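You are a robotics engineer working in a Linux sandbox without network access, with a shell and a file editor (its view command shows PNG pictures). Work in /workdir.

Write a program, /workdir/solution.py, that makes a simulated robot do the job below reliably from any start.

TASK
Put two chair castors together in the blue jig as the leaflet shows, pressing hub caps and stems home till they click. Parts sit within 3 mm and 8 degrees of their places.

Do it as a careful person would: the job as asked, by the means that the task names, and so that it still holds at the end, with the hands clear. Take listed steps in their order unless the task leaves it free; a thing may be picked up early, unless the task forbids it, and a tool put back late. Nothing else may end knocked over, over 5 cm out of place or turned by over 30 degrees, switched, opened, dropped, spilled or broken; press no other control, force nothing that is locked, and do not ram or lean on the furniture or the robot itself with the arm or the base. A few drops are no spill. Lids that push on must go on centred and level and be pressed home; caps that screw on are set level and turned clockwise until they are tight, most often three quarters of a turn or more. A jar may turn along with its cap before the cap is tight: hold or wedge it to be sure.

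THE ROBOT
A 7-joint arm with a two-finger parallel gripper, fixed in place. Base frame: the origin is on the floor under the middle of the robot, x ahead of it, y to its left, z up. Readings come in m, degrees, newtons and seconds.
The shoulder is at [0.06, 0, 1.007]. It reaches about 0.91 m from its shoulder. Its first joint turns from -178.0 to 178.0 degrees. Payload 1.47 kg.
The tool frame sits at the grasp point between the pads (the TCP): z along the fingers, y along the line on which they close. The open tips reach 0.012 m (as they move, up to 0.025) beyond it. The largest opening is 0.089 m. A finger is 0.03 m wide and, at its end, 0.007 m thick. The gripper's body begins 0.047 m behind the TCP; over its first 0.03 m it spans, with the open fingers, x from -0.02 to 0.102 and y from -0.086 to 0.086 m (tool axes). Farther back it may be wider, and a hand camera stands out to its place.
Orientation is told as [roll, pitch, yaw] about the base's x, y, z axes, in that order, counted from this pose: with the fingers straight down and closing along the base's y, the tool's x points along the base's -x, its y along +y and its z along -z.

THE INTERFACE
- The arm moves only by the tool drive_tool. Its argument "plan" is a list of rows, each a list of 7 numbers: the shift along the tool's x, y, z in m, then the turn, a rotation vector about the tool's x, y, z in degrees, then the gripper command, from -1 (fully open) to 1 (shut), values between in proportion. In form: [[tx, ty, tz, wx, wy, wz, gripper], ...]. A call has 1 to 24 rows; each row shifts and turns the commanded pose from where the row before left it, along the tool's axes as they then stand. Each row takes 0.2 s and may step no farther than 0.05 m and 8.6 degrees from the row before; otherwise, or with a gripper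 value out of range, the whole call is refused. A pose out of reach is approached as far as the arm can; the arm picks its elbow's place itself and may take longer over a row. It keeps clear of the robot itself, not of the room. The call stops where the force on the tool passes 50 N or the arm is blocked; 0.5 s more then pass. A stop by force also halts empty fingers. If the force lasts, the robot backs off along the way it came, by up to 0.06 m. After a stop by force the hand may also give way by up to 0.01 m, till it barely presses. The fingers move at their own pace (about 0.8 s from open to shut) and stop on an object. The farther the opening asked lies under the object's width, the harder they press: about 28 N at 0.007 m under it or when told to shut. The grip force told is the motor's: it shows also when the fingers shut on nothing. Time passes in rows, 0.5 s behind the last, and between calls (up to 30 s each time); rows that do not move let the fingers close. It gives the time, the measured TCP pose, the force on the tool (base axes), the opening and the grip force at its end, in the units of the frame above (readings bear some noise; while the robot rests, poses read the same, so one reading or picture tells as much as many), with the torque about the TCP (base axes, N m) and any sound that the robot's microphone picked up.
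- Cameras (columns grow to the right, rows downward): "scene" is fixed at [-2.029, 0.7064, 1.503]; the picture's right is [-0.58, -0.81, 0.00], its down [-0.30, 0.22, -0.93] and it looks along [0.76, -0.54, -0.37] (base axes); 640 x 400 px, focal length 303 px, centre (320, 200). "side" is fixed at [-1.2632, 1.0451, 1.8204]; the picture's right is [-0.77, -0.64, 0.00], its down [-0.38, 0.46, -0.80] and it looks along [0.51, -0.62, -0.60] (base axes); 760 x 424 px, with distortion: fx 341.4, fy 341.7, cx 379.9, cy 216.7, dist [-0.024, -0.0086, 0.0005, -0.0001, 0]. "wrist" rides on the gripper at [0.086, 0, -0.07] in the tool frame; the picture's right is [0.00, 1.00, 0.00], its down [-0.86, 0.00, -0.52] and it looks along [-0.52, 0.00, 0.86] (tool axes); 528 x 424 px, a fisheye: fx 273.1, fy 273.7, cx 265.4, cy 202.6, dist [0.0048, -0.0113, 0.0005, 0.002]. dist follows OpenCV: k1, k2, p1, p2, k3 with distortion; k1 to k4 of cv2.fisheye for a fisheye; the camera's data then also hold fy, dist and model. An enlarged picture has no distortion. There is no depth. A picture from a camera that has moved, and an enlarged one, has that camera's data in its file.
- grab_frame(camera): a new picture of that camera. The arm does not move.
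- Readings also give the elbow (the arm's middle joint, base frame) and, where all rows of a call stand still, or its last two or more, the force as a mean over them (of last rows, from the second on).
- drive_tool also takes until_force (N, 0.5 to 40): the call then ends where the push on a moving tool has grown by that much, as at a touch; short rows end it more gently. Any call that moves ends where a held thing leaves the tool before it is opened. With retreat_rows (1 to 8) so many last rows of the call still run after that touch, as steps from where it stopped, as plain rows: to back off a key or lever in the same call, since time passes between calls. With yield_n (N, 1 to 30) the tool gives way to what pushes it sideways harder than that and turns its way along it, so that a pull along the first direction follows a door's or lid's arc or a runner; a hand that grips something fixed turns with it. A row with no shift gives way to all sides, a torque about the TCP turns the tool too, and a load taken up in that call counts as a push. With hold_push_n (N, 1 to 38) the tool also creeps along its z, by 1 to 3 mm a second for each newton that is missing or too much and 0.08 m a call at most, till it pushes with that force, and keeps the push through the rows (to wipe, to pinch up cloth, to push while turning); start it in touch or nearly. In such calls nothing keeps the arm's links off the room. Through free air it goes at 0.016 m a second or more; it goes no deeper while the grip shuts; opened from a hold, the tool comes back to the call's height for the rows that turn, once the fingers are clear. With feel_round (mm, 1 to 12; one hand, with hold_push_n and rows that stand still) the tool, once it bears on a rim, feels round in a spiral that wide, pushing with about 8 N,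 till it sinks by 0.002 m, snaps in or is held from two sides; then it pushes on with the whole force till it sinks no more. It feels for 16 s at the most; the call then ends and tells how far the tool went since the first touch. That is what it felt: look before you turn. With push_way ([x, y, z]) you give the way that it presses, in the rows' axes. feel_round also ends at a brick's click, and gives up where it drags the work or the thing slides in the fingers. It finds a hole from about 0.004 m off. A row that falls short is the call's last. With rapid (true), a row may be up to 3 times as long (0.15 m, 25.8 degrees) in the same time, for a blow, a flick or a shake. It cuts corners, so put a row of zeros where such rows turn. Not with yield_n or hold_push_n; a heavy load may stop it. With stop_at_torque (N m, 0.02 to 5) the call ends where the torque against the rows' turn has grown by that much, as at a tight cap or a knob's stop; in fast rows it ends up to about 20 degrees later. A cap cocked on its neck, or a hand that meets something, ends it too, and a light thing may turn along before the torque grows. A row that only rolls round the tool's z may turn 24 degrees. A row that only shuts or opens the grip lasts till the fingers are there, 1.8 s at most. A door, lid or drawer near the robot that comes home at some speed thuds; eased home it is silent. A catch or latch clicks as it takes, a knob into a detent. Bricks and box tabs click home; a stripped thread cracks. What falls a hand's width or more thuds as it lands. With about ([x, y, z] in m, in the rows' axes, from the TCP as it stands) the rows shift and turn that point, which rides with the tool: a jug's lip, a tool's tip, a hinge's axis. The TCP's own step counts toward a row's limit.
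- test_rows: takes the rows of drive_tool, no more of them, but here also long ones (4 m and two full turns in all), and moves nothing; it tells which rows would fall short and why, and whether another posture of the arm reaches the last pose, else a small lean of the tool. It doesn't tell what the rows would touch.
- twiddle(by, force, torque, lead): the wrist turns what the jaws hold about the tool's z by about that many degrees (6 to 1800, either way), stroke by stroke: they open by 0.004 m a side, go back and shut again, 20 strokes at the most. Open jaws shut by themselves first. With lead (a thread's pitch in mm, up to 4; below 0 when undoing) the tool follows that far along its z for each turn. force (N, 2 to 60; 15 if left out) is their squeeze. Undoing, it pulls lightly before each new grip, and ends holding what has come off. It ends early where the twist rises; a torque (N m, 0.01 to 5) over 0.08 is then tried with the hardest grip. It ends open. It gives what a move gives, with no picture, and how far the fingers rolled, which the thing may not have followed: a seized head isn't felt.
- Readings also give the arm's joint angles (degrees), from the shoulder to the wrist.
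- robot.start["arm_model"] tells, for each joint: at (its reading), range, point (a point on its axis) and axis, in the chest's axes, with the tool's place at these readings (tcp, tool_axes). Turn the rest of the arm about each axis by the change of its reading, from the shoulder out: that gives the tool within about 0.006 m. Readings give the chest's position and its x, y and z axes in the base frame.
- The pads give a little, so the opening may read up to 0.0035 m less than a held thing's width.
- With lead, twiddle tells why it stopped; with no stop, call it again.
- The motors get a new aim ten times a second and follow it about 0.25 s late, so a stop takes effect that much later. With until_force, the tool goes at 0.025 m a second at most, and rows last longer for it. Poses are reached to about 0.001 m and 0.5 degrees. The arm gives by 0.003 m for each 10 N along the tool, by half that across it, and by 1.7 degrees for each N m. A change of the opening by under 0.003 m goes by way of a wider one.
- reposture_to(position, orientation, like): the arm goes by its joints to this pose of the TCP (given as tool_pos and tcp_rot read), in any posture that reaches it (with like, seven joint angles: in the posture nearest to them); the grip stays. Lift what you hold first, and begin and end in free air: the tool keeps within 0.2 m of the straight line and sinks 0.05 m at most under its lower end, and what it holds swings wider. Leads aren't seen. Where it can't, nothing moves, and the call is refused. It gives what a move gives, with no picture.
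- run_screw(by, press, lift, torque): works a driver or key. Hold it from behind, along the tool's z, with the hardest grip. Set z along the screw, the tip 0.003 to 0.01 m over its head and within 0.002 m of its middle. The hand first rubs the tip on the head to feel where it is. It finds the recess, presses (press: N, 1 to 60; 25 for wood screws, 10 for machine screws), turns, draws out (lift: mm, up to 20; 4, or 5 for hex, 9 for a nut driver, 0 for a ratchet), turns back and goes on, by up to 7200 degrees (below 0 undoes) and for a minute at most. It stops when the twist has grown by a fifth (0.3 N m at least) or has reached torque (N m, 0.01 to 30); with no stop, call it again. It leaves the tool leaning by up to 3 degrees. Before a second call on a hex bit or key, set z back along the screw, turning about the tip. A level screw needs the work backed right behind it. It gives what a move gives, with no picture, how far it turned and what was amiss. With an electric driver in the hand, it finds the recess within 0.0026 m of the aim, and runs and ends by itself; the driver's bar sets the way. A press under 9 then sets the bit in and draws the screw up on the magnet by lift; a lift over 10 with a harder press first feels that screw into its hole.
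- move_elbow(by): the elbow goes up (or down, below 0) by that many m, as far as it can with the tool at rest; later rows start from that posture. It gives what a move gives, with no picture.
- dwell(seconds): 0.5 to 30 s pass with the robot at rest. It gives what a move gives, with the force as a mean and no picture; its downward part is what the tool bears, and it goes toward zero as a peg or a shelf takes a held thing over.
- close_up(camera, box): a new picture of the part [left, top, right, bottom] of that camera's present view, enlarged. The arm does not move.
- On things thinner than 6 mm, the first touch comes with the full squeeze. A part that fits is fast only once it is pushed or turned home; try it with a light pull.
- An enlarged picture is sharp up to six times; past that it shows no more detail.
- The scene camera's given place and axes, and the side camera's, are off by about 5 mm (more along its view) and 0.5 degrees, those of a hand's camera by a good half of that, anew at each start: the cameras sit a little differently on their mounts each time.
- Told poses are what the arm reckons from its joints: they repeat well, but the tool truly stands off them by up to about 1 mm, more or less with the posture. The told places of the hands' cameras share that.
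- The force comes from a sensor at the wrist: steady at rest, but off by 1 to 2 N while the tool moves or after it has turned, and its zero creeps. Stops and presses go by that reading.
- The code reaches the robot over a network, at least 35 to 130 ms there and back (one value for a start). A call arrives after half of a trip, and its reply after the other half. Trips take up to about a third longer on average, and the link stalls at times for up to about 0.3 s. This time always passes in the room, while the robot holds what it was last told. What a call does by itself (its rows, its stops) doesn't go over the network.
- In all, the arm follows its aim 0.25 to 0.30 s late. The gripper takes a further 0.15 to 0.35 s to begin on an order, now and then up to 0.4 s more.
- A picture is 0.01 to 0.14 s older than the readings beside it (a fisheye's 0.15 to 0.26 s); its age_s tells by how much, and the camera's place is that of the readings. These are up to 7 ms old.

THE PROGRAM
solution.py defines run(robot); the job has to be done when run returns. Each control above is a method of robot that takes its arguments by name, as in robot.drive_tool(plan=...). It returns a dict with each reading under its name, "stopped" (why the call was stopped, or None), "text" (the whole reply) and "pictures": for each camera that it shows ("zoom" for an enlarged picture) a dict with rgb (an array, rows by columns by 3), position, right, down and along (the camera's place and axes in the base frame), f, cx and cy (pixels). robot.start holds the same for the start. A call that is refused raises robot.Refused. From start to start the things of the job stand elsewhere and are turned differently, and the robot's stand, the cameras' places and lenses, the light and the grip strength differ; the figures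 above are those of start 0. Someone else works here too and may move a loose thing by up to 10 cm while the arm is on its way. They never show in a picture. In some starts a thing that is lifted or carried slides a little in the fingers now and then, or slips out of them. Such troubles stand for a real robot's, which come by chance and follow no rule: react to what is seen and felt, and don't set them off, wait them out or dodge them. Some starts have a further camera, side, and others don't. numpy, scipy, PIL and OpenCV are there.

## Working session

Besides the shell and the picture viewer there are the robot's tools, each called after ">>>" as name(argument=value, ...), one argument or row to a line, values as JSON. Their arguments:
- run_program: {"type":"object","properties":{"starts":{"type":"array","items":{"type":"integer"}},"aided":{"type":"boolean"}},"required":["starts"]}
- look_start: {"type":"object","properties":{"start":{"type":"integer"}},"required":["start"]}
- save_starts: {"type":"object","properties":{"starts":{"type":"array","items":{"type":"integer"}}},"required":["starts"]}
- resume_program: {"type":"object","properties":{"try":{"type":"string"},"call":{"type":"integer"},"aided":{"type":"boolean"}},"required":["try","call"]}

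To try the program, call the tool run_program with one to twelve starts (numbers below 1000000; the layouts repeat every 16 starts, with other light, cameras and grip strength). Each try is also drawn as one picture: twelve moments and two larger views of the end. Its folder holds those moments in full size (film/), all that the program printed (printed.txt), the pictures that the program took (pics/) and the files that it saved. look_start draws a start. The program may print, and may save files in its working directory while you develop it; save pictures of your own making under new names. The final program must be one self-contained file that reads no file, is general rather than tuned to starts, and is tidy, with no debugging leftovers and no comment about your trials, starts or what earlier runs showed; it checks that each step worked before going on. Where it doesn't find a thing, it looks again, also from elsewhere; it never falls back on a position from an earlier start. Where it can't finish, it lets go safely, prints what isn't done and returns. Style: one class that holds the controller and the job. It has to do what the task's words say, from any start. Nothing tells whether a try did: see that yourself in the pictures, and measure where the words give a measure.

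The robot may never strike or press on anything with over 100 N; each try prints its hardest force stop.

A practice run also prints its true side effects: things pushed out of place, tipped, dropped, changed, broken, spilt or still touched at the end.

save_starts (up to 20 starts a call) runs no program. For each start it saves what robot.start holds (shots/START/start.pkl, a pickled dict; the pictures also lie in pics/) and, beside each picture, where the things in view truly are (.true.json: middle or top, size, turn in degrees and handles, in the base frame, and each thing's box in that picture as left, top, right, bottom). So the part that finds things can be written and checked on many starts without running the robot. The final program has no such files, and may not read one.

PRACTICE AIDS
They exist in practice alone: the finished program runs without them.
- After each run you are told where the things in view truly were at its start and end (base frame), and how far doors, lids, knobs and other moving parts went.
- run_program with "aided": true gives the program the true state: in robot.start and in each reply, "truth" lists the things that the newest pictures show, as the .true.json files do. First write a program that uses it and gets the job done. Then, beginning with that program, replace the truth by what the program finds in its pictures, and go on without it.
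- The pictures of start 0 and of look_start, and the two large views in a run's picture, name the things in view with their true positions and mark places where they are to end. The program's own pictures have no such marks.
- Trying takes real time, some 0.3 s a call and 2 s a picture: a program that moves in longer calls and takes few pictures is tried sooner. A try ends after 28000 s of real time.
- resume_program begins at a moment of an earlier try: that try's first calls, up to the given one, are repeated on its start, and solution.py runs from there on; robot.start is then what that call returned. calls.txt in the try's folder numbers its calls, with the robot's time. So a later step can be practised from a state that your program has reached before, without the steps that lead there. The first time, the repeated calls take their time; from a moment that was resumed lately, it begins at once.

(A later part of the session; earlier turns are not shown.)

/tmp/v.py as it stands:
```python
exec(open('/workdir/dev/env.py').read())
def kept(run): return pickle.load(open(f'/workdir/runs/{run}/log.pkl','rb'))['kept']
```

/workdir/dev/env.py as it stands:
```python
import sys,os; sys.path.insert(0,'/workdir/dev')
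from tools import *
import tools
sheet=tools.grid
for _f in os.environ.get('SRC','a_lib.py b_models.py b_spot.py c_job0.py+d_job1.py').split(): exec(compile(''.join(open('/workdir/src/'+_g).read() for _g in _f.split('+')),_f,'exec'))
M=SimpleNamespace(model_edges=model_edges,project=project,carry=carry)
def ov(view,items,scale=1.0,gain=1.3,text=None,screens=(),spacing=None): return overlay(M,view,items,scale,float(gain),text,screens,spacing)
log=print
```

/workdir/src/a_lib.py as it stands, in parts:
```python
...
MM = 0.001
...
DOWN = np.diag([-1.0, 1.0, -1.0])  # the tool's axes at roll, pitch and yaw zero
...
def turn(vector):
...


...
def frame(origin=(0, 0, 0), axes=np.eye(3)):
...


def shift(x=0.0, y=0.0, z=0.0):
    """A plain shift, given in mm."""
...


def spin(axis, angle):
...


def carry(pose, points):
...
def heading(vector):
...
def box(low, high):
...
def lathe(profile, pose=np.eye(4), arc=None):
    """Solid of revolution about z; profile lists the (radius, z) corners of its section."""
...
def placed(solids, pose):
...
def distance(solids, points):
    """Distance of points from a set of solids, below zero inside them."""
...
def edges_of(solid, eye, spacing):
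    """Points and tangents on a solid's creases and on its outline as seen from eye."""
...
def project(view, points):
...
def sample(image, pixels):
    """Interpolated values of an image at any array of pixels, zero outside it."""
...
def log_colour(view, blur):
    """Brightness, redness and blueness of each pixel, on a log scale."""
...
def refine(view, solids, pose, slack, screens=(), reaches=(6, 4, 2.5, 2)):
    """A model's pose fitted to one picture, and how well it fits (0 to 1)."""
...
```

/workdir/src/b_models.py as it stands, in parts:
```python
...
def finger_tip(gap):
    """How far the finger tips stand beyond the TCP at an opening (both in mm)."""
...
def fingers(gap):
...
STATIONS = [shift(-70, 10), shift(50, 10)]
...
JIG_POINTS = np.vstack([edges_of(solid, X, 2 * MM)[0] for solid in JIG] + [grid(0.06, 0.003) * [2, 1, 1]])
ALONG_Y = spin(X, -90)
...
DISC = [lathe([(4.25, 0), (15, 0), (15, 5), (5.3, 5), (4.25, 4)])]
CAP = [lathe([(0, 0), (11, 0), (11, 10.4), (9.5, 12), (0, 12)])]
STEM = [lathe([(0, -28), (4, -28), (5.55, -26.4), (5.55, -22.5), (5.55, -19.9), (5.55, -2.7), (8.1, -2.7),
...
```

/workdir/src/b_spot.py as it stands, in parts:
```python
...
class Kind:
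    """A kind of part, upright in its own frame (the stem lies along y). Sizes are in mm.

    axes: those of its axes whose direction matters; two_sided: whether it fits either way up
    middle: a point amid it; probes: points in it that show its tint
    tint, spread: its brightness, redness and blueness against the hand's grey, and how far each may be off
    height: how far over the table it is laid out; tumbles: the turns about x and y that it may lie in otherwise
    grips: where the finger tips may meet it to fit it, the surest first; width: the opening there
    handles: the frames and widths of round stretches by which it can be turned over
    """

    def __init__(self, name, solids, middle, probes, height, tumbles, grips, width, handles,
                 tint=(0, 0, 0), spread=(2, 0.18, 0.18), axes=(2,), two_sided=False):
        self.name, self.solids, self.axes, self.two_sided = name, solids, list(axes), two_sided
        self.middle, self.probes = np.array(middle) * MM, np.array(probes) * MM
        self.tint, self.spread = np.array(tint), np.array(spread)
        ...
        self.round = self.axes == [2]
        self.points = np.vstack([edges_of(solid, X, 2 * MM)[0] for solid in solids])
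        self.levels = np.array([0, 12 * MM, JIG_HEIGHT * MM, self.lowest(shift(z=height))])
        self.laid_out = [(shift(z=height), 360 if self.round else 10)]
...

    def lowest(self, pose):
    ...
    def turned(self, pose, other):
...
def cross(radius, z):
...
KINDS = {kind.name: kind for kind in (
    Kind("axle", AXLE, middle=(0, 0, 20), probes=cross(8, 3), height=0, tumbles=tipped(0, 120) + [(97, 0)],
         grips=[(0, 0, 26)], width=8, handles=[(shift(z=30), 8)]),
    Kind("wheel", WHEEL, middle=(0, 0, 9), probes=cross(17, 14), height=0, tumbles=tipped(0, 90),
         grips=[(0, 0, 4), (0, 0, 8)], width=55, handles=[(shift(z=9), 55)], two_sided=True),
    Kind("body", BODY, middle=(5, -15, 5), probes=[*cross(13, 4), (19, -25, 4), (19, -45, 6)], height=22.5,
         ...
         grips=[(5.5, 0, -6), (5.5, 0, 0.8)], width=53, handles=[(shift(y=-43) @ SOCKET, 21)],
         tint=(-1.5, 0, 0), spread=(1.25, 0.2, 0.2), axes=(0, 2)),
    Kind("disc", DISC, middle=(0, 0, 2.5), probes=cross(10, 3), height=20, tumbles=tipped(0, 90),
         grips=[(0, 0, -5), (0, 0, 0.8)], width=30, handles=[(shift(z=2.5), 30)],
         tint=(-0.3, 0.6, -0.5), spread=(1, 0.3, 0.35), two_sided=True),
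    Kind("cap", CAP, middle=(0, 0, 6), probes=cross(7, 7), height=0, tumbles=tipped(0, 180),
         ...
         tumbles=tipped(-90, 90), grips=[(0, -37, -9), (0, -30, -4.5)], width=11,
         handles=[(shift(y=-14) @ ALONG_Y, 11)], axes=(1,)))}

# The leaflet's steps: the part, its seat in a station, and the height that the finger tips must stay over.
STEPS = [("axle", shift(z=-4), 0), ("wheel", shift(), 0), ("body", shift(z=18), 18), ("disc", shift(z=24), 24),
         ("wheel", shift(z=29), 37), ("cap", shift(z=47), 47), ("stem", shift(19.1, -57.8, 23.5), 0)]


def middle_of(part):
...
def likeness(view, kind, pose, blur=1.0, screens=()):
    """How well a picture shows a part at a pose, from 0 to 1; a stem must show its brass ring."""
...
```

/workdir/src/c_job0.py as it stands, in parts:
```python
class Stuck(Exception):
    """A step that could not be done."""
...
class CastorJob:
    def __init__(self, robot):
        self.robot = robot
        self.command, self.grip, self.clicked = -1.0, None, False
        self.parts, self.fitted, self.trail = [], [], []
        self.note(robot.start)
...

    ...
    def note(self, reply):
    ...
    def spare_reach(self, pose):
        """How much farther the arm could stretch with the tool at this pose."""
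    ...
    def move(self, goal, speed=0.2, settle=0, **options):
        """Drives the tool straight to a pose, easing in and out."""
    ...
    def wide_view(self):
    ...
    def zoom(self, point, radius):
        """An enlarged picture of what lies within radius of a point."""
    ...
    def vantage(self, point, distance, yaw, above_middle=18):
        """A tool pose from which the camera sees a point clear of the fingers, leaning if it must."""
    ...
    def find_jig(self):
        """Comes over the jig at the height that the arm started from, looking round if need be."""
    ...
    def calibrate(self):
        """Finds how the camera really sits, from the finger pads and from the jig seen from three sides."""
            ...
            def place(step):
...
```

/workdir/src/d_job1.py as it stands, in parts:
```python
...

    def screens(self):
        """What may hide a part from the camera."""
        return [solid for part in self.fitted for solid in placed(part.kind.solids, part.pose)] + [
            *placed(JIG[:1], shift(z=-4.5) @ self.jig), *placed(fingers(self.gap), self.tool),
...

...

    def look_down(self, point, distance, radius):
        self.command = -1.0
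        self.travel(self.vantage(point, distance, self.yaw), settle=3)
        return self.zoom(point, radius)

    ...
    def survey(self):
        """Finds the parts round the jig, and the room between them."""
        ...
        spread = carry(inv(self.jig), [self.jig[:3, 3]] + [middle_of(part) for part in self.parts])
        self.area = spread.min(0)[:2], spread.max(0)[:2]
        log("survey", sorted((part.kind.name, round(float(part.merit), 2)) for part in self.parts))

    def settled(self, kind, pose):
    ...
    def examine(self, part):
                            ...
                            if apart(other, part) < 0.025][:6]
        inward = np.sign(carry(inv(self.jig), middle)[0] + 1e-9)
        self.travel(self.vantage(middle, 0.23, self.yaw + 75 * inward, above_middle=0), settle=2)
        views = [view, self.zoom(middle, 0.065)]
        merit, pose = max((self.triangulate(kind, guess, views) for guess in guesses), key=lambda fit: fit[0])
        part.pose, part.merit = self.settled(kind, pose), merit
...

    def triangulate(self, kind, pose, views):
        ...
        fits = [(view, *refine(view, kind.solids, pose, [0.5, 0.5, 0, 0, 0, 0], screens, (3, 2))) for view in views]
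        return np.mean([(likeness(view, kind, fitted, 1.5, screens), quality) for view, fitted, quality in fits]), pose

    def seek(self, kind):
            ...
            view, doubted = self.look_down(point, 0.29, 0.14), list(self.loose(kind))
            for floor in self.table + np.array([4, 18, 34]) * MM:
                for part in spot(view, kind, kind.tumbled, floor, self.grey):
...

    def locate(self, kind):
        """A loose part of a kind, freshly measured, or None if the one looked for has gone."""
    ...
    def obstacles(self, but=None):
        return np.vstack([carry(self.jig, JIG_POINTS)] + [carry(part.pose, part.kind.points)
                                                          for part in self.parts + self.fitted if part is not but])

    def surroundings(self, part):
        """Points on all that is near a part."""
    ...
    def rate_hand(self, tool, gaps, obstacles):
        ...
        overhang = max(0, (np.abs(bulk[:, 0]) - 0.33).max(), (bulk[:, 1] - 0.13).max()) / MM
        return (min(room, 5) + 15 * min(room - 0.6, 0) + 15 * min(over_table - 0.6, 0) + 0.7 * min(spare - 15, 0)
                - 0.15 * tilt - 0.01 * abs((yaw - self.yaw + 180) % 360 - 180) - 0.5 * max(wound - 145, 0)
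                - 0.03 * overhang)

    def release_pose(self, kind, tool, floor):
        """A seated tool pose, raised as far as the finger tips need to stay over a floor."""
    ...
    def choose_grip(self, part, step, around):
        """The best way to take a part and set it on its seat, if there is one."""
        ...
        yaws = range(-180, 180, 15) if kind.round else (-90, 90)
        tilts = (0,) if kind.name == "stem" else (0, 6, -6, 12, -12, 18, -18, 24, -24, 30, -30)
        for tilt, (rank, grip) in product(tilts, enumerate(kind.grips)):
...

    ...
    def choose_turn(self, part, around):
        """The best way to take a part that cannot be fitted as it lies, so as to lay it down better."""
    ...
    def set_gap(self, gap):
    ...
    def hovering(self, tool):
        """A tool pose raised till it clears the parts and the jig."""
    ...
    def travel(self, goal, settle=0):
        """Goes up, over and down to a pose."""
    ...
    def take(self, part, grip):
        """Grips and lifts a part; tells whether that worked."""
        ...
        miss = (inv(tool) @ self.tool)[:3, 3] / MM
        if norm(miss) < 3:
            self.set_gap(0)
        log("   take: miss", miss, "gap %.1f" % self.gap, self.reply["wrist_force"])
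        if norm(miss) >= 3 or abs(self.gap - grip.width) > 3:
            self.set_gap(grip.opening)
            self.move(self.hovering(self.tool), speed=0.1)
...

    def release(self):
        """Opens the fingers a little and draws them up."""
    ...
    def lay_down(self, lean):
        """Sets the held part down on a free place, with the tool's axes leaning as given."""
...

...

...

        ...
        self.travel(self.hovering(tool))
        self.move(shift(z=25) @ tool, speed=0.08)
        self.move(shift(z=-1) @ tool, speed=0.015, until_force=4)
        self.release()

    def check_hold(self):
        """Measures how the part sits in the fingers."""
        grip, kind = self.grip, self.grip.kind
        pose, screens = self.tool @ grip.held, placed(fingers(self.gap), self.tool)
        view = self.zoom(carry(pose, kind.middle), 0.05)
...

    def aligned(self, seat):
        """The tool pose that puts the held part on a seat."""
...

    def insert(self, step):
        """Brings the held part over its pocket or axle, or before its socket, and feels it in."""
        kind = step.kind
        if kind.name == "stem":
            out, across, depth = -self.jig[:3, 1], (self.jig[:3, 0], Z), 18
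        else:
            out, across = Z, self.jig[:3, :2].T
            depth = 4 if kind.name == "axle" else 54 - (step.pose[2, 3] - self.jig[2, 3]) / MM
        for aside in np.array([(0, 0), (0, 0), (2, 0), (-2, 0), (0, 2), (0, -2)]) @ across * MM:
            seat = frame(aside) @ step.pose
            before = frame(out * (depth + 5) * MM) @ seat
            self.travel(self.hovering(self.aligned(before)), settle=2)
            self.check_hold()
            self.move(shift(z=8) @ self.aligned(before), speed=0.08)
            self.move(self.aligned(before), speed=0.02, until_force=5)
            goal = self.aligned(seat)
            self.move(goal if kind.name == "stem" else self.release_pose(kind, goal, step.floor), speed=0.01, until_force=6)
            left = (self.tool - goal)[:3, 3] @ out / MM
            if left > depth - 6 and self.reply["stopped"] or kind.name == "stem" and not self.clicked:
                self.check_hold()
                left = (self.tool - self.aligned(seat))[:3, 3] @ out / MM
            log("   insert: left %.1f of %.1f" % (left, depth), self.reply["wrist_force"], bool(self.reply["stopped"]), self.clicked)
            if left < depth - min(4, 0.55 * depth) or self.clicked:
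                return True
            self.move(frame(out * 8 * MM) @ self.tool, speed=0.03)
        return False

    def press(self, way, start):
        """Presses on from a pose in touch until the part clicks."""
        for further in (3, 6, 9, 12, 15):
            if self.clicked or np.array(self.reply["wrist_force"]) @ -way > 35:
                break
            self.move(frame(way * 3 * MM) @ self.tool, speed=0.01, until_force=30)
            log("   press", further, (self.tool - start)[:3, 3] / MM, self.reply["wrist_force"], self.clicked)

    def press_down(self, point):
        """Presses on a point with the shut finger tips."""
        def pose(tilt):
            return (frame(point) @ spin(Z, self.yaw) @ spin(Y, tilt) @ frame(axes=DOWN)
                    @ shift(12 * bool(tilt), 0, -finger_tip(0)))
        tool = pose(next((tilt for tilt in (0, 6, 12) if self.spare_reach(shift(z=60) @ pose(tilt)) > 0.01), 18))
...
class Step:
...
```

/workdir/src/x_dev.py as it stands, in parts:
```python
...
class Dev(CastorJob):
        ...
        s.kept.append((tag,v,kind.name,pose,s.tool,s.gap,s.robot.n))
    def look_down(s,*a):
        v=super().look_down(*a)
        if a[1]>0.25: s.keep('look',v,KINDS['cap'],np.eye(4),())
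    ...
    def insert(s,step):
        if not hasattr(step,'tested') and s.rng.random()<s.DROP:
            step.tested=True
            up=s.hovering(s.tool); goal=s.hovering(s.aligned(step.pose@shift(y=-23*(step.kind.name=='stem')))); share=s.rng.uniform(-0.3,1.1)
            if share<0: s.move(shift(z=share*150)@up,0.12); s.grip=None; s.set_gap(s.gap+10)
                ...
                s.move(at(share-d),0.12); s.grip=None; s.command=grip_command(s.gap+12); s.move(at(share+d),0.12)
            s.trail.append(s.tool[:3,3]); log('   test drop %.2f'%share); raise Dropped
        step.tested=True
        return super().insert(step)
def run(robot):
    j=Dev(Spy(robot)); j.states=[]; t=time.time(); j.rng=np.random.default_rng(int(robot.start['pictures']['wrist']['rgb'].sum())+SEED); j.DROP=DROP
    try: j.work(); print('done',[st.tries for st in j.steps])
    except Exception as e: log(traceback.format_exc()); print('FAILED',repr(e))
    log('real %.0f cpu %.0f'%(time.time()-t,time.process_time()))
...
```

View /tmp/a.png

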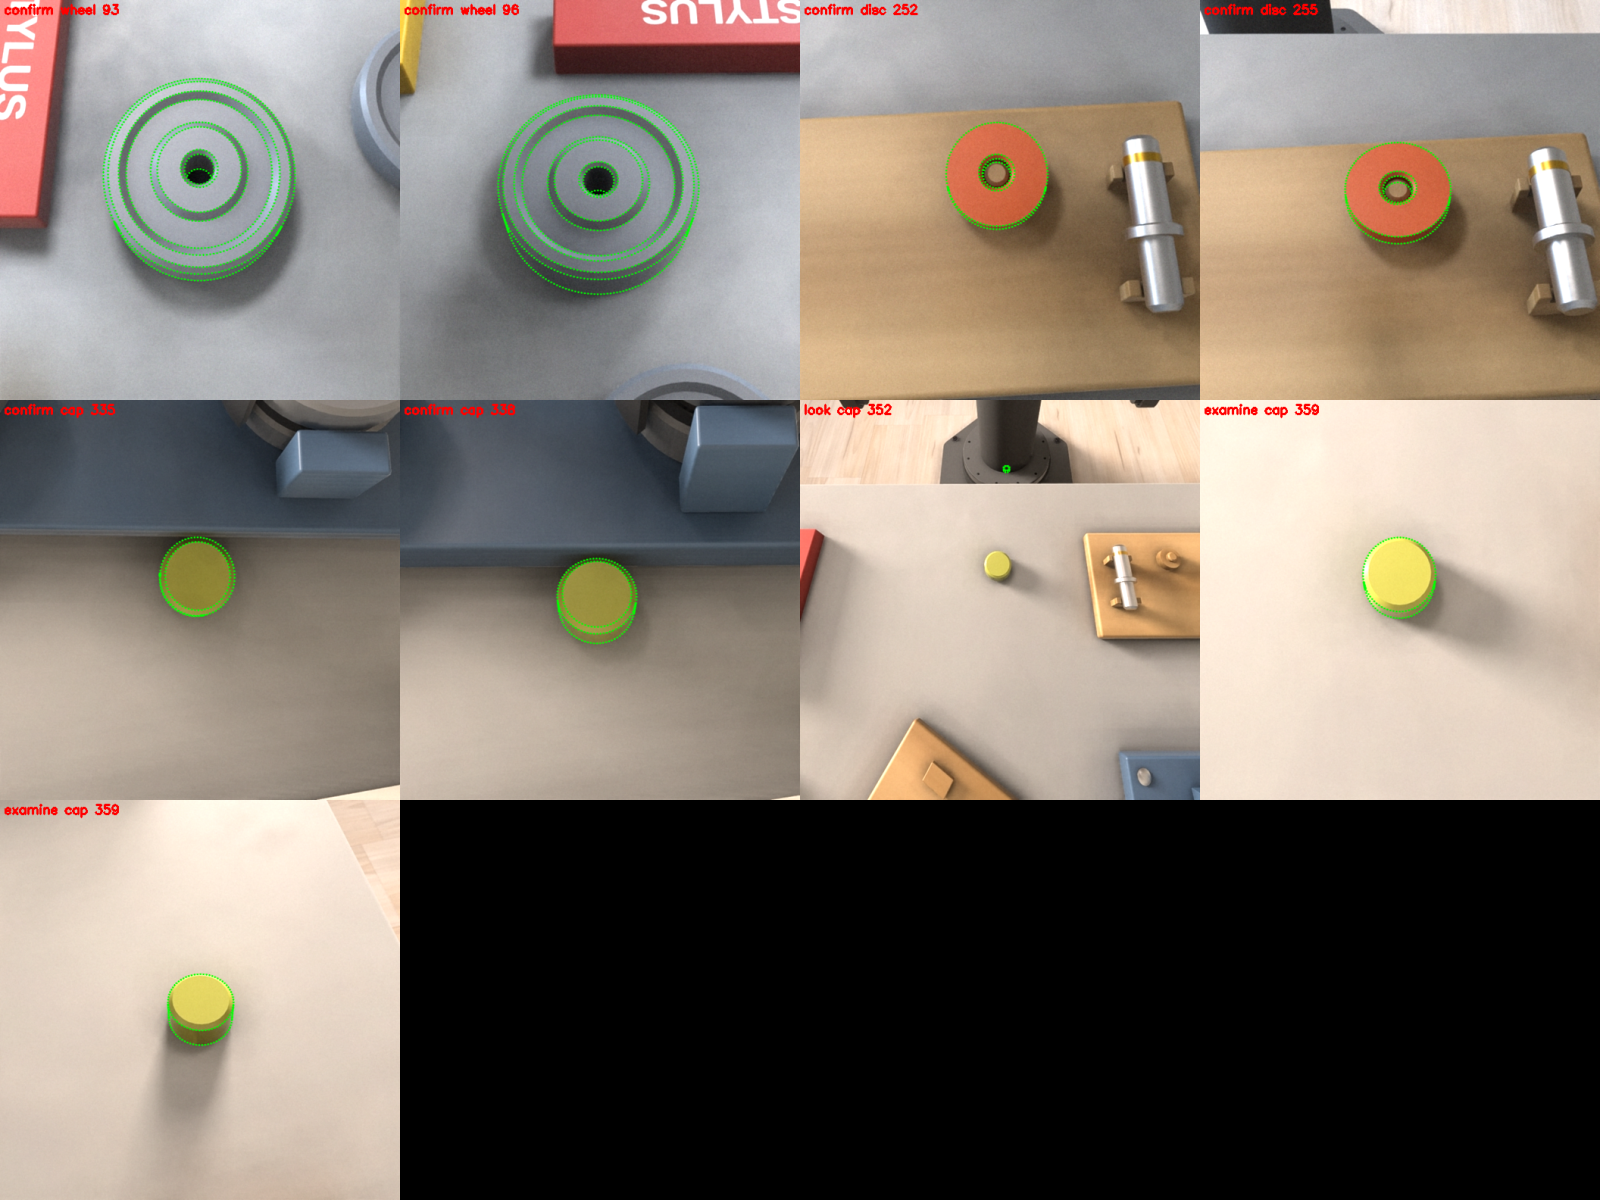

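```bash
cd /workdir && grep -A12 -B8 "wheel 2\|DROPPED" runs/014_start15/log.txt | cut -c1-150 | head -40; cat > /tmp/2.py <<'E'
exec(open('/tmp/v.py').read())
rows={}
for run in ['014_start%d'%s for s in (0,1,3,5,7,15)]:
    d=pickle.load(open(f'/workdir/runs/{run}/log.pkl','rb')); _,jig,mount,grey,_,_=d['states'][0]
    j=CastorJob(SimpleNamespace(start=pickle.load(open('shots/0/start.pkl','rb')))); j.jig=jig; j.grey=grey
    steps=[Step(KINDS[name], jig @ station @ seat, floor) for name, seat, floor in STEPS for station in STATIONS]
    I=[k for k in d['kept'] if k[0]=='inspect']
    for i,(t,v,k,p,tool,gap,n) in enumerate(I):
        if i>=len(steps) or steps[i].kind.name!=k: break
        j.tool,j.gap=tool,gap
        for pres,idx in ((1,i),(0,i+2)):
            if idx>=14: continue
            step=steps[idx]; j.fitted=steps[:idx-1 if not pres else idx]; kind=step.kind
            screens=[solid for solid in j.screens() if distance([solid], middle_of(step)[None])[0] > 1 * MM or solid.profile is None]
            pose,q=refine(v,kind.solids,step.pose,[2,2,2,1,1,2],screens,(10,8,6,4,3,2))
            tint=sample(log_colour(v,2.0),project(v,carry(pose,kind.probes)))-grey
            rows.setdefault((idx//2,kind.name,pres),[]).append((q,likeness(v,kind,pose,1.5,screens),norm((pose-step.pose)[:3,3])*1000,(np.abs(tint-kind.tint)<kind.spread).all(1).mean()))
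for k in sorted(rows): a=np.array(rows[k]); print(k,len(a),'min',a.min(0),'max',a.max(0))
E
python /tmp/2.py
```

```text
   inspect [-0.6  0.4  1.2] 0.1 q 0.79
wheel 1 t=381
  call 235
   confirm wheel [-172.  -194.3  -16. ] q 0.74
   grip 7.7 (0, -45, 6, 12, -90)
   confirm wheel [-171.7 -194.4  -16. ] q 0.78
   take: miss [-0.2  0.  -0.2] gap 54.5 [0.0, 0.1, 0.0]
      ! 248 stopped in row 6: the held thing left the tool; the commanded pose is  
   DROPPED [-172.9 -193.1   99.3] gap 0.0
wheel 2 t=403
  call 249
   seek wheel [-169.4 -188.    -6.5] merit 0.68
   confirm wheel [-169.7 -188.7  -16. ] q 0.77
   grip 7.7 (0, -45, 6, 12, -90)
   confirm wheel [-169.6 -188.6  -16. ] q 0.78
   take: miss [-0.3  0.8 -0.6] gap 54.0 [0.2, -0.2, 0.1]
   hold [-0.3  0.  -0.1] [-0.1 -0.1 -0. ] q 0.75 gap 54.0
   insert: left 4.7 of 25.0 [0.0, 0.1, -0.3] False False
   inspect [0.1 0.2 0.3] 0.3 q 0.70
wheel 1 t=451
  call 276
   confirm wheel [-253.3 -179.6  -16. ] q 0.79
(0, 'axle', 1) 12 min [0.8  0.86 0.08 1.  ] max [0.94 0.92 0.82 1.  ]
(1, 'wheel', 0) 12 min [0.05 0.02 0.23 0.  ] max [0.06 0.05 0.55 1.  ]
(1, 'wheel', 1) 12 min [0.73 0.68 0.28 1.  ] max [0.9  0.83 1.26 1.  ]
(2, 'body', 0) 12 min [0.19 0.22 0.46 0.33] max [0.25 0.28 1.23 0.83]
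(2, 'body', 1) 12 min [0.75 0.75 0.49 1.  ] max [0.85 0.82 1.34 1.  ]
(3, 'disc', 0) 12 min [0.12 0.05 0.26 0.  ] max [0.21 0.16 0.94 0.  ]
(3, 'disc', 1) 12 min [0.76 0.71 0.82 0.75] max [0.83 0.82 1.95 1.  ]
(4, 'wheel', 0) 12 min [0.1  0.07 0.33 0.5 ] max [0.25 0.33 1.71 1.  ]
(4, 'wheel', 1) 12 min [0.7  0.7  0.17 1.  ] max [0.89 0.84 0.96 1.  ]
(5, 'cap', 0) 12 min [0.23 0.33 0.8  0.  ] max [0.32 0.4  1.89 0.  ]
(5, 'cap', 1) 11 min [0.85 0.81 0.51 1.  ] max [0.97 0.92 1.38 1.  ]
(6, 'stem', 0) 11 min [ 0.12 -0.17  0.84  0.75] max [0.47 0.   2.   1.  ]
(6, 'stem', 1) 10 min [0.62 0.74 0.92 1.  ] max [0.86 0.88 1.26 1.  ]
```

```bash
cd /workdir && cp -r src src_v2 && python - <<'E'
import re
def sub(path,old,new,count=1):
    s=open(path).read(); assert s.count(old)>=1,(path,old); open(path,'w').write(s.replace(old,new,count))
B='src/b_spot.py'; M='src/b_models.py'; J='src/d_job1.py'; C='src/c_job0.py'
sub(M,"CAP = [lathe([(0, 0), (11, 0), (11, 10.4), (9.5, 12), (0, 12)])]","CAP = [lathe([(4.2, 0), (11, 0), (11, 10.4), (9.5, 12), (0, 12), (0, 8), (4.2, 8)])]")
sub(B,"""    handles: the frames and widths of round stretches by which it can be turned over
""","""    handles: the frames and widths of round stretches by which it can be turned over
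    stand: the pegs or rests that it is laid out on
""")
sub(B,"axes=(2,), two_sided=False):","axes=(2,), two_sided=False, stand=()):")
sub(B,"""        self.levels =""","""        self.stand = np.vstack([np.empty((0, 3))] + [edges_of(solid, X, 2 * MM)[0] for solid in stand])
        self.levels =""")
sub(B,"spread=(1.25, 0.2, 0.2), axes=(0, 2)),","spread=(1.25, 0.2, 0.2), axes=(0, 2),\n         stand=[box((-8, -8, -10), (8, 8, 0)), box((4, -50, -10), (34, -38, 4))]),")
sub(B,"spread=(1, 0.3, 0.35), two_sided=True),","spread=(1, 0.3, 0.35), two_sided=True, stand=[box((-6, -6, -8), (6, 6, 3))]),")
sub(B,"handles=[(shift(y=-14) @ ALONG_Y, 11)], axes=(1,)))}","handles=[(shift(y=-14) @ ALONG_Y, 11)], axes=(1,),\n         stand=[box((-12, -22, -16), (12, -13, 4)), box((-12, 9, -16), (12, 17, 4))]))}")
sub(C,"self.parts, self.fitted, self.trail = [], [], []","self.parts, self.fitted, self.trail, self.stands, self.blocked = [], [], [], [], []")
sub(J,"""        self.area = spread.min(0)[:2], spread.max(0)[:2]
""","""        self.area = spread.min(0)[:2], spread.max(0)[:2]
        self.stands = [SimpleNamespace(**vars(part)) for part in self.parts]
""")
sub(J,"""        return np.vstack([carry(self.jig, JIG_POINTS)] + [carry(part.pose, part.kind.points)
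                                                          for part in self.parts + self.fitted if part is not but])
""","""        \"\"\"Points on the jig, the parts and their stands.\"\"\"
        return np.vstack([carry(self.jig, JIG_POINTS),
                          *[carry(part.pose, part.kind.points) for part in self.parts + self.fitted if part is not but],
                          *[carry(stand.pose, stand.kind.stand) for stand in self.stands
                            if but is None or norm(middle_of(stand) - middle_of(but)) > 8 * MM]])
""")
sub(J,"""        return (min(room, 5)""","""        blocked = sum(norm((tool - other)[:3, 3]) < 5 * MM and abs(tool[:3, 1] @ other[:3, 1]) > 0.93
                      for other in self.blocked)
        return (min(room, 5)""")
sub(J,"- 0.03 * overhang)","- 0.03 * overhang - 5 * blocked)")
sub(J,"(0, 6, -6, 12, -12, 18, -18, 24, -24, 30, -30)","sorted(range(-30, 31, 3), key=abs)")
sub(J,"""        return np.mean([(likeness(view, kind, fitted, 1.5, screens), quality) for view, fitted, quality in fits]), pose
""","""        merit = np.mean([(likeness(view, kind, fitted, 1.5, screens), quality) for view, fitted, quality in fits])
        return merit - 0.05 * max((self.table - kind.lowest(pose)) / MM - 1.5, 0), pose
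""")
sub(J,"""        if norm(miss) < 3:
            self.set_gap(0)
""","""        if norm(miss) < 4.5:
            self.set_gap(0)
""")
sub(J,"""        if norm(miss) >= 3 or abs(self.gap - grip.width) > 3:
""","""        if abs(self.gap - grip.width) > 3:
            self.blocked.append(tool)
""")
sub(J,"""        self.move(shift(z=25) @ tool, speed=0.08)
        self.move(shift(z=-1) @ tool, speed=0.015, until_force=4)
        self.release()
""","""        if not self.move(shift(z=10) @ tool, speed=0.025, until_force=4)["stopped"]:
            self.move(shift(z=-1) @ tool, speed=0.015, until_force=4)
        self.release()
""")
sub(J,"pose, screens = self.tool @ grip.held, placed(fingers(self.gap), self.tool)","pose, screens = self.tool @ grip.held, self.screens()")
s=open(J).read()
s=s[:s.index("    def insert(self, step):")]+'''    def insert(self, step):
        """Brings the held part over its pocket or axle, or before its socket, and feels it in."""
        kind = step.kind
        for aside in np.array([(0, 0), (0, 0), (2, 0), (-2, 0), (0, 2), (0, -2)]) @ step.across * MM:
            seat = frame(aside) @ step.pose
            before = frame(step.out * (step.depth + 5) * MM) @ seat
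            self.travel(self.hovering(self.aligned(before)), settle=2)
            self.check_hold()
            self.move(shift(z=8) @ self.aligned(before), speed=0.08)
            self.move(self.aligned(before), speed=0.02, until_force=5)
            goal = self.aligned(seat)
            if kind.name != "stem":
                goal = self.release_pose(kind, goal, step.floor)
            touched = self.move(goal, speed=0.01, until_force=6)["stopped"]
            left = (self.tool - self.aligned(seat))[:3, 3] @ step.out / MM
            if touched and kind.name != "stem" and left > step.depth - 6 and not self.clicked:
                self.check_hold()
                left = (self.tool - self.aligned(seat))[:3, 3] @ step.out / MM
            log("   insert: left %.1f of %.1f" % (left, step.depth), self.reply["wrist_force"], bool(touched), self.clicked)
            if left < step.depth - min(4, 0.55 * step.depth) or self.clicked:
                if kind.name == "stem":
                    self.press(-step.out)
                return True
            self.move(frame(step.out * 8 * MM) @ self.tool, speed=0.03)
        return False

    def press(self, way):
        """Presses on from a pose in touch until the part clicks, or stands a firm push."""
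        idle = self.force_along(way)
        for further in range(5):
            if self.clicked:
                break
            self.move(frame(way * 3 * MM) @ self.tool, speed=0.01, until_force=30)
            log("   press", further, carry(inv(self.jig), self.tool[:3, 3]) / MM, self.reply["wrist_force"], self.clicked, self.reply["stopped"])
            if self.reply["stopped"] or idle - self.force_along(way) > 30:
                break

    def force_along(self, way):
        return np.array(self.reply["wrist_force"]) @ way

    def press_home(self, step, proud):
        """Presses on a cap's top or a stem's tail with the shut finger tips."""
        def pose(tilt):
            if step.kind.name == "cap":
                point, across = shift(z=12), 12 * bool(tilt)
            else:
                point, across = shift(y=-28, z=-7), -15
            return step.pose @ point @ spin(Z, -90) @ spin(Y, tilt) @ frame(axes=DOWN) @ shift(across, 0, -finger_tip(0))

        tool = pose(next((tilt for tilt in (0, 6, 12) if self.spare_reach(shift(z=60) @ pose(tilt)) > 0.01), 18))
        self.set_gap(0)
        self.travel(frame(step.out * (proud + 12) * MM) @ tool)
        self.move(tool, speed=0.01, until_force=5)
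        self.press(-step.out)
        self.move(frame(step.out * 5 * MM) @ self.tool, speed=0.03)

    def proud(self, step):
        """How far (mm) a picture shows a step's part to stand out of its seat, or None if it is not there."""
        kind, solids = step.kind, step.kind.solids
        view, screens = self.look_down(middle_of(step), 0.19, 0.055), self.screens(but=step)
        for out in range(0, int(step.depth), 2) if step.clicks else [0]:
            guess = frame(step.out * out * MM) @ step.pose
            pose, quality = refine(view, solids, guess, [2, 2, 2, 1, 1, 2], screens, (10, 8, 6, 4, 3, 2))
            merit = (quality + likeness(view, kind, pose, 1.5, screens)) / 2
            log("   inspect", out, (inv(step.pose) @ pose)[:3, 3] / MM, "%.1f q %.2f %.2f" % (kind.turned(pose, step.pose), quality, merit))
            if not out:
                self.keep("inspect", view, kind, pose, screens)
            if merit > 0.55 and norm((pose - guess)[:3, 3]) < 3 * MM and kind.turned(pose, guess) < 5:
                return (pose - step.pose)[:3, 3] @ step.out / MM
        return None

    def finish(self, step):
        """Presses a cap or stem home if it has not clicked yet; tells whether a step's part is then in place."""
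        proud = self.proud(step)
        if proud is not None and step.clicks and not self.clicked:
            self.press_home(step, proud)
            proud = self.proud(step)
        return proud is not None and proud < 3

    def keep(self, *things):
        pass

    # ------------------------------------------------------------ the job

    def prepare(self):
        self.find_jig()
        self.calibrate()
        self.grey = np.median(log_colour(self.wide_view(), 1.0)[-30:, 200:330], axis=(0, 1))
        self.last_place = self.jig[:3, 3]
        self.steps = [Step(self.jig, number, *row) for row in STEPS for number in range(len(STATIONS))]
        self.survey()

    def try_step(self, step):
        """One try at a step; tells whether its part is then in place."""
        part = self.locate(step.kind)
        if part is None:
            return False
        around = self.surroundings(part)
        grip = self.choose_grip(part, step, around)
        if grip is None:
            grip = self.choose_turn(part, around)
            if self.take(part, grip):
                self.lay_down(grip.lean)
            return False
        if not self.take(part, grip):
            return False
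        self.clicked = False
        if not self.insert(step):
            self.lay_down(self.present_lean())
            return False
        self.release()
        return self.finish(step)

    def present_lean(self):
        return turn(Z * -heading(self.tool[:3, 1])) @ self.tool[:3, :3]

    def recover(self):
        """After a slip: sets down what still hangs in the fingers, and checks what the jig now holds."""
        grip, self.grip = self.grip, None
        self.note(self.robot.dwell(seconds=1.0))
        if self.gap > 2.5:
            self.grip, grip.width = grip, 0
            self.lay_down(self.present_lean())
        for number in range(len(STATIONS)):
            done = [step for step in self.fitted if step.station == number]
            due = [step for step in self.steps if step.station == number and step not in done][:1]
            if not any(norm((point - middle_of(step))[:2]) < 0.15 for step in due for point in self.trail[-2:]):
                continue
            self.clicked = False
            if due[0].kind is grip.kind and self.finish(due[0]):
                self.fitted += due
            elif len(done) == 1 and self.proud(done[0]) is None:
                self.fitted.remove(done[0])

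    def work(self):
        self.prepare()
        while len(self.fitted) < len(self.steps):
            step = next(step for step in self.steps if step not in self.fitted)
            step.tries += 1
            log(step.kind.name, step.tries, "t=%.0f" % self.reply["t"])
            if step.tries > 12:
                raise Stuck(f"the {step.kind.name} would not go in")
            try:
                if self.try_step(step):
                    self.fitted.append(step)
            except Dropped:
                log("   DROPPED", carry(inv(self.jig), self.tool[:3, 3]) / MM, "gap %.1f" % self.gap)
                self.recover()


class Step:
    """One part's place in one castor. It goes in against the direction out, over a depth in mm."""

    def __init__(self, jig, station, name, seat, floor, depth):
        self.kind, self.pose, self.station = KINDS[name], jig @ STATIONS[station] @ seat, station
        self.floor, self.depth, self.tries, self.clicks = floor, depth, 0, name in ("cap", "stem")
        self.out = -jig[:3, 1] if name == "stem" else Z
        self.across = np.array([jig[:3, 0], np.cross(self.out, jig[:3, 0])])
'''
open(J,'w').write(s)
sub(J,'''    def screens(self):
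        """What may hide a part from the camera."""
        return [solid for part in self.fitted for solid in placed(part.kind.solids, part.pose)] + [''','''    def screens(self, but=None):
        """What may hide a part from the camera."""
        return [solid for part in self.fitted if part is not but for solid in placed(part.kind.solids, part.pose)] + [''')
sub(B,'''# The leaflet's steps: the part, its seat in a station, and the height that the finger tips must stay over.
STEPS = [("axle", shift(z=-4), 0), ("wheel", shift(), 0), ("body", shift(z=18), 18), ("disc", shift(z=24), 24),
         ("wheel", shift(z=29), 37), ("cap", shift(z=47), 47), ("stem", shift(19.1, -57.8, 23.5), 0)]
''','''# The leaflet's steps: the part, its seat in a station, the height that the finger tips must stay over,
# and how far the part travels in its pocket, down the axle or into the socket.
STEPS = [("axle", shift(z=-4), 0, 4), ("wheel", shift(), 0, 54), ("body", shift(z=18), 18, 36),
         ("disc", shift(z=24), 24, 30), ("wheel", shift(z=29), 37, 25), ("cap", shift(z=47), 47, 7),
         ("stem", shift(19.1, -57.8, 23.5), 0, 18)]
''')
E
grep -n "STEM = " -A2 src/b_models.py; grep -n "SOCKET" src/b_models.py
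```

```text
56:STEM = [lathe([(0, -28), (4, -28), (5.55, -26.4), (5.55, -22.5), (5.55, -19.9), (5.55, -2.7), (8.1, -2.7),
57-               (8.1, 0), (5, 0), (5, 16.7), (3.8, 17.9), (0, 17.9)], ALONG_Y)]
58-
45:SOCKET = shift(19.1, 0, 5.5) @ ALONG_Y
52:               (5.25, -38), (5.25, -56.4)], SOCKET),
```

```bash
cd /workdir && cat > /tmp/sub.py <<'E'
def sub(path,old,new,count=1):
    s=open(path).read(); assert s.count(old)>=1,(path,old); open(path,'w').write(s.replace(old,new,count))
A='/workdir/src/a_lib.py'; B='/workdir/src/b_spot.py'; M='/workdir/src/b_models.py'; J='/workdir/src/d_job1.py'; C='/workdir/src/c_job0.py'; D='/workdir/src/x_dev.py'
E
python - <<'E'
exec(open('/tmp/sub.py').read())
s=open(J).read()
a=s.index("    def proud(self, step):"); b=s.index("    def keep(self")
s=s[:a]+'''    def proud(self, step):
        """How far (mm) a step's part stands out of its seat, or None if it is not seen there from either side."""
        kind, screens = step.kind, self.screens(but=step)
        for aside in (0, 50):
            view = self.look_down(middle_of(step), 0.19, 0.055, aside)
            for out in range(0, step.depth, 2) if step.clicks else [0]:
                guess = frame(step.out * out * MM) @ step.pose
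                pose, quality = refine(view, kind.solids, guess, [2, 2, 2, 1, 1, 2], screens, (10, 8, 6, 4, 3, 2))
                merit = (quality + likeness(view, kind, pose, 1.5, screens)) / 2
                log("   inspect", out, (inv(step.pose) @ pose)[:3, 3] / MM, "%.1f q %.2f %.2f" % (kind.turned(pose, step.pose), quality, merit))
                if not out:
                    self.keep("inspect", view, kind, pose, screens)
                if merit > 0.55 and norm((pose - guess)[:3, 3]) < 3 * MM and kind.turned(pose, guess) < 5:
                    return (pose - step.pose)[:3, 3] @ step.out / MM
        return None

    def finish(self, step):
        """Presses a cap or stem home if it has not clicked yet; tells whether a step's part is then in place."""
        for _ in range(3):
            proud = self.proud(step)
            if proud is None or self.home or not step.clicks:
                return proud is not None and proud < 3
            self.press_home(step, proud)
        raise Stuck(f"the {step.kind.name} would not click home")

'''+s[b:]
s=s.replace('self.clicked','self.home')
open(J,'w').write(s)
sub(C,'self.clicked','self.home',5)
sub(J,'''            if self.reply["stopped"] or idle - self.force_along(way) > 30:
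                break
''','''            self.home |= idle - self.force_along(way) > 30 or bool(self.reply["stopped"])
''')
sub(J,'''    def look_down(self, point, distance, radius):
        self.command = -1.0
        self.travel(self.vantage(point, distance, self.yaw), settle=3)
''','''    def look_down(self, point, distance, radius, aside=0):
        """An enlarged picture of a point from above; aside turns the hand toward the jig's middle."""
        self.command = -1.0
        yaw = self.yaw + np.copysign(aside, carry(inv(self.jig), point)[0])
        self.travel(self.vantage(point, distance, yaw, 0 if aside else 18), settle=3)
''')
sub(J,'''        inward = np.sign(carry(inv(self.jig), middle)[0] + 1e-9)
        self.travel(self.vantage(middle, 0.23, self.yaw + 75 * inward, above_middle=0), settle=2)
        views = [view, self.zoom(middle, 0.065)]
''','''        views = [view, self.look_down(middle, 0.23, 0.065, aside=75)]
''')
sub(J,"np.array([4, 18, 34])","np.array([4, 18, 34, 55])")
sub(J,"kind, screens = step.kind, self.screens(but=step)\n        for aside in (0, 50):\n            view = self.look_down(middle_of(step), 0.19, 0.055, aside)\n","kind = step.kind\n        for aside in (0, 50):\n            view, screens = self.look_down(middle_of(step), 0.19, 0.055, aside), self.screens(but=step)\n")
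sub(D,'''    def look_down(s,*a):
        v=super().look_down(*a)''','''    def look_down(s,*a,**k):
        v=super().look_down(*a,**k)''')
sub(D,'''            s.trail.append(s.tool[:3,3]); log('   test drop %.2f'%share); raise Dropped''','''            s.trail.append(s.tool[:3,3]); log('   test drop %.2f'%share); s.grip=g; s.faked=True; raise Dropped''')
sub(D,'''            step.tested=True
            up=''','''            step.tested=True; g=s.grip
            up=''')
sub(D,'''def run(robot):''','''    def recover(s):
        if getattr(s,'faked',False):
            g,s.grip=s.grip,None; s.set_gap(0); s.grip=g; s.faked=False
        super().recover()
def run(robot):''')
sub(D,"except Exception as e: log(traceback.format_exc()); print('FAILED',repr(e))","except Exception as e: log(traceback.format_exc()); print('FAILED',repr(e),[st.tries for st in j.steps])")
E
bash mk.sh 0.35 1 && echo ok
```

```text
ok
```

>>> run_program(
  starts=[2,4,8,9],
)

```text
start 2: the program ran to its end; ended at 125 s after 79 calls; force stops 0; side effects: none; picture: runs/015_start2/film.png
truly, at the start (base frame, m): castor axle middle [0.231, 0.708, 0.759], turned 75.0 degrees; grey castor wheel middle [0.06, 0.552, 0.739], turned -45.0 degrees; grey castor wheel middle [-0.02, 0.585, 0.739], turned -148.0 degrees; castor body middle [0.107, 0.656, 0.757], turned -18.0 degrees; brake disc middle [0.121, 0.453, 0.752], turned -42.0 degrees; castor axle middle [0.244, 0.467, 0.759], turned -60.0 degrees; grey castor wheel middle [0.343, 0.224, 0.739], turned 7.0 degrees; grey castor wheel middle [0.444, 0.302, 0.739], turned -120.0 degrees; castor body middle [0.464, 0.434, 0.757], turned -43.0 degrees; brake disc middle [0.214, 0.371, 0.752], turned -42.0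 degrees; hub cap middle [0.365, 0.363, 0.736], turned -46.0 degrees; castor stem middle [0.1, 0.494, 0.758], turned -42.0 degrees; hub cap middle [0.315, 0.4, 0.736], turned 167.0 degrees; castor stem middle [0.256, 0.354, 0.758], turned -42.0 degrees; castor parts board middle [0.178, 0.424, 0.743], turned -42.0 degrees; body rest middle [0.468, 0.438, 0.745], turned -43.0 degrees
truly, at the end (base frame, m): castor axle middle [0.231, 0.708, 0.759], turned 75.0 degrees; grey castor wheel middle [0.06, 0.552, 0.739], turned -45.0 degrees; grey castor wheel middle [-0.02, 0.585, 0.739], turned -148.0 degrees; castor body middle [0.107, 0.656, 0.757], turned -18.0 degrees; brake disc middle [0.121, 0.453, 0.752], turned -42.0 degrees; castor axle middle [0.269, 0.488, 0.749], turned -57.0 degrees; grey castor wheel middle [0.343, 0.224, 0.739], turned 7.0 degrees; grey castor wheel middle [0.444, 0.302, 0.739], turned -120.0 degrees; castor body middle [0.464, 0.434, 0.757], turned -43.0 degrees; brake disc middle [0.214, 0.371, 0.752], turned -42.0 degrees; hub cap middle [0.365, 0.363, 0.736], turned -46.0 degrees; castor stem middle [0.1, 0.494, 0.758], turned -42.0 degrees; hub cap middle [0.315, 0.4, 0.736], turned 167.0 degrees; castor stem middle [0.256, 0.354, 0.758], turned -42.0 degrees; castor parts board middle [0.178, 0.424, 0.743], turned -42.0 degrees; body rest middle [0.108, 0.661, 0.745], turned -18.0 degrees
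FAILED Stuck('there is no room to grip the axle') [2, 0, 0, 0, 0, 0, 0, 0, 0, 0, 0, 0, 0, 0]

start 4: the program ran to its end; ended at 639 s after 276 calls; force stops 0; side effects: device block tipped; demo tablet tipped; demo phone tipped; device block was pushed out of place; picture: runs/015_start4/film.png
truly, at the start (base frame, m): castor axle middle [0.13, 0.32, 0.759], turned -118.0 degrees; grey castor wheel middle [0.095, 0.446, 0.739], turned -45.0 degrees; grey castor wheel middle [0.021, 0.507, 0.739], turned -43.0 degrees; castor body middle [0.136, 0.549, 0.757], turned -39.0 degrees; brake disc middle [0.166, 0.353, 0.752], turned -45.0 degrees; castor axle middle [0.035, 0.427, 0.759], turned 164.0 degrees; grey castor wheel middle [0.34, 0.177, 0.739], turned -48.0 degrees; grey castor wheel middle [0.397, 0.115, 0.739], turned 164.0 degrees; castor body middle [0.447, 0.241, 0.757], turned -40.0 degrees; brake disc middle [0.254, 0.265, 0.752], turned -45.0 degrees; hub cap middle [0.287, 0.359, 0.736], turned -128.0 degrees; castor stem middle [0.147, 0.395, 0.758], turned -45.0 degrees; hub cap middle [0.172, 0.467, 0.736], turned 136.0 degrees; castor stem middle [0.296, 0.246, 0.758], turned -45.0 degrees; body rest middle [0.139, 0.554, 0.745], turned -39.0 degrees; phone middle [0.059, 0.697, 0.812], turned 45.0 degrees
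truly, at the end (base frame, m): grey castor wheel middle [0.095, 0.446, 0.739], turned -45.0 degrees; grey castor wheel middle [0.021, 0.507, 0.739], turned -43.0 degrees; castor body middle [0.137, 0.548, 0.757], turned -39.0 degrees; brake disc middle [0.166, 0.353, 0.752], turned -45.0 degrees; castor axle middle [0.296, 0.494, 0.771], turned 163.0 degrees; grey castor wheel middle [0.34, 0.177, 0.739], turned -48.0 degrees; grey castor wheel middle [0.397, 0.115, 0.739], turned 164.0 degrees; castor body middle [0.447, 0.241, 0.757], turned -40.0 degrees; brake disc middle [0.254, 0.265, 0.752], turned -45.0 degrees; hub cap middle [0.287, 0.359, 0.736], turned -128.0 degrees; castor stem middle [0.147, 0.395, 0.758], turned -45.0 degrees; hub cap middle [0.172, 0.467, 0.736], turned 136.0 degrees; castor stem middle [0.296, 0.246, 0.758], turned -45.0 degrees; leaflet middle [0.485, 0.576, 0.863], turned -49.0 degrees; body rest middle [0.45, 0.245, 0.745], turned -40.0 degrees; castor parts board middle [0.221, 0.32, 0.743], turned -45.0 degrees
truly, parts that move: kit box right front ear turns from 90 (shut) to 0 (open) degrees: -0 at the start, -0 to -0 on the way, -0 at the end; kit box inner wall turns from 90 (shut) to 0 (open) degrees: 0 at the start, 0 to 0 on the way, 0 at the end
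FAILED Stuck('no axle could be found') [1, 2, 0, 0, 0, 0, 0, 0, 0, 0, 0, 0, 0, 0]

start 8: the program ran to its end; ended at 2682 s after 1483 calls; force stops 0; side effects: device block tipped; demo tablet tipped; demo phone tipped; device block was pushed out of place; picture: runs/015_start8/film.png
truly, at the start (base frame, m): castor axle middle [0.295, 0.566, 0.759], turned -55.0 degrees; grey castor wheel middle [0.203, 0.622, 0.739], turned -13.0 degrees; grey castor wheel middle [0.105, 0.657, 0.739], turned 63.0 degrees; castor body middle [0.307, 0.69, 0.757], turned -37.0 degrees; brake disc middle [0.272, 0.459, 0.752], turned -45.0 degrees; castor axle middle [0.38, 0.48, 0.759], turned -13.0 degrees; grey castor wheel middle [0.461, 0.286, 0.739], turned -141.0 degrees; grey castor wheel middle [0.537, 0.215, 0.739], turned 32.0 degrees; castor body middle [0.586, 0.378, 0.757], turned -55.0 degrees; brake disc middle [0.36, 0.371, 0.752], turned -45.0 degrees; hub cap middle [0.198, 0.527, 0.736], turned 169.0 degrees; castor stem middle [0.253, 0.501, 0.758], turned -45.0 degrees; hub cap middle [0.41, 0.412, 0.742], turned -34.0 degrees; castor stem middle [0.402, 0.352, 0.758], turned -45.0 degrees; stylus box middle [0.594, 0.174, 0.738], turned -45.0 degrees; castor parts board middle [0.327, 0.426, 0.743], turned -45.0 degrees
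truly, at the end (base frame, m): grey castor wheel middle [0.487, 0.515, 0.755], turned 16.0 degrees; grey castor wheel middle [0.402, 0.6, 0.755], turned -24.0 degrees; castor body middle [0.393, 0.583, 0.77], turned -44.0 degrees; grey castor wheel middle [0.487, 0.515, 0.784], turned -145.0 degrees; grey castor wheel middle [0.402, 0.6, 0.784], turned -130.0 degrees; castor body middle [0.478, 0.498, 0.77], turned -45.0 degrees; hub cap middle [0.402, 0.6, 0.799], turned -146.0 degrees; castor stem middle [0.372, 0.542, 0.769], turned -44.0 degrees; hub cap middle [0.487, 0.515, 0.799], turned -92.0 degrees; castor stem middle [0.456, 0.457, 0.769], turned -45.0 degrees; castor parts board middle [0.327, 0.426, 0.743], turned -45.0 degrees; body rest middle [0.59, 0.381, 0.745], turned -55.0 degrees; leaflet middle [0.68, 0.627, 0.863], turned -46.0 degrees; body rest middle [0.309, 0.695, 0.745], turned -37.0 degrees; stylus box middle [0.594, 0.174, 0.738], turned -45.0 degrees; cable box middle [0.686, 0.266, 0.739], turned -45.0 degrees
done [1, 1, 8, 2, 2, 1, 1, 1, 2, 1, 3, 5, 1, 1]

start 9: the program ran to its end; ended at 1581 s after 692 calls; force stops 0; side effects: castor stem0 on the floor; picture: runs/015_start9/film.png
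truly, at the start (base frame, m): castor axle middle [0.052, 0.608, 0.759], turned 125.0 degrees; grey castor wheel middle [0.117, 0.571, 0.739], turned -35.0 degrees; grey castor wheel middle [0.028, 0.538, 0.739], turned -61.0 degrees; castor body middle [0.183, 0.675, 0.757], turned -34.0 degrees; brake disc middle [0.166, 0.424, 0.752], turned -45.0 degrees; castor axle middle [0.262, 0.264, 0.759], turned 127.0 degrees; grey castor wheel middle [0.37, 0.293, 0.739], turned -41.0 degrees; grey castor wheel middle [0.45, 0.234, 0.739], turned 133.0 degrees; castor body middle [0.498, 0.374, 0.757], turned -66.0 degrees; brake disc middle [0.254, 0.336, 0.752], turned -45.0 degrees; hub cap middle [0.192, 0.518, 0.736], turned -180.0 degrees; castor stem middle [0.147, 0.465, 0.758], turned -45.0 degrees; hub cap middle [0.354, 0.183, 0.736], turned 177.0 degrees; castor stem middle [0.296, 0.317, 0.758], turned -45.0 degrees; stylus box middle [0.488, 0.139, 0.738], turned -45.0 degrees; battery middle [0.532, 0.08, 0.739], turned -45.0 degrees
truly, at the end (base frame, m): castor axle middle [0.381, 0.479, 0.771], turned -94.0 degrees; grey castor wheel middle [0.381, 0.479, 0.755], turned -34.0 degrees; grey castor wheel middle [0.381, 0.48, 0.784], turned 4.0 degrees; castor body middle [0.287, 0.548, 0.77], turned -44.0 degrees; grey castor wheel middle [0.295, 0.565, 0.784], turned -36.0 degrees; grey castor wheel middle [0.296, 0.565, 0.755], turned 146.0 degrees; castor body middle [0.372, 0.462, 0.769], turned -45.0 degrees; hub cap middle [0.381, 0.479, 0.799], turned 180.0 degrees; hub cap middle [0.296, 0.565, 0.799], turned 177.0 degrees; castor stem middle [0.266, 0.506, 0.769], turned -44.0 degrees; body rest middle [0.503, 0.377, 0.745], turned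 -66.0 degrees; leaflet middle [0.542, 0.628, 0.863], turned -46.0 degrees; castor parts board middle [0.221, 0.391, 0.743], turned -45.0 degrees; cable box middle [0.58, 0.231, 0.739], turned -45.0 degrees; stylus box middle [0.488, 0.139, 0.738], turned -45.0 degrees; body rest middle [0.186, 0.68, 0.745], turned -34.0 degrees
FAILED Stuck('no stem could be found') [3, 2, 2, 1, 1, 1, 2, 1, 1, 2, 1, 1, 2, 1]
```

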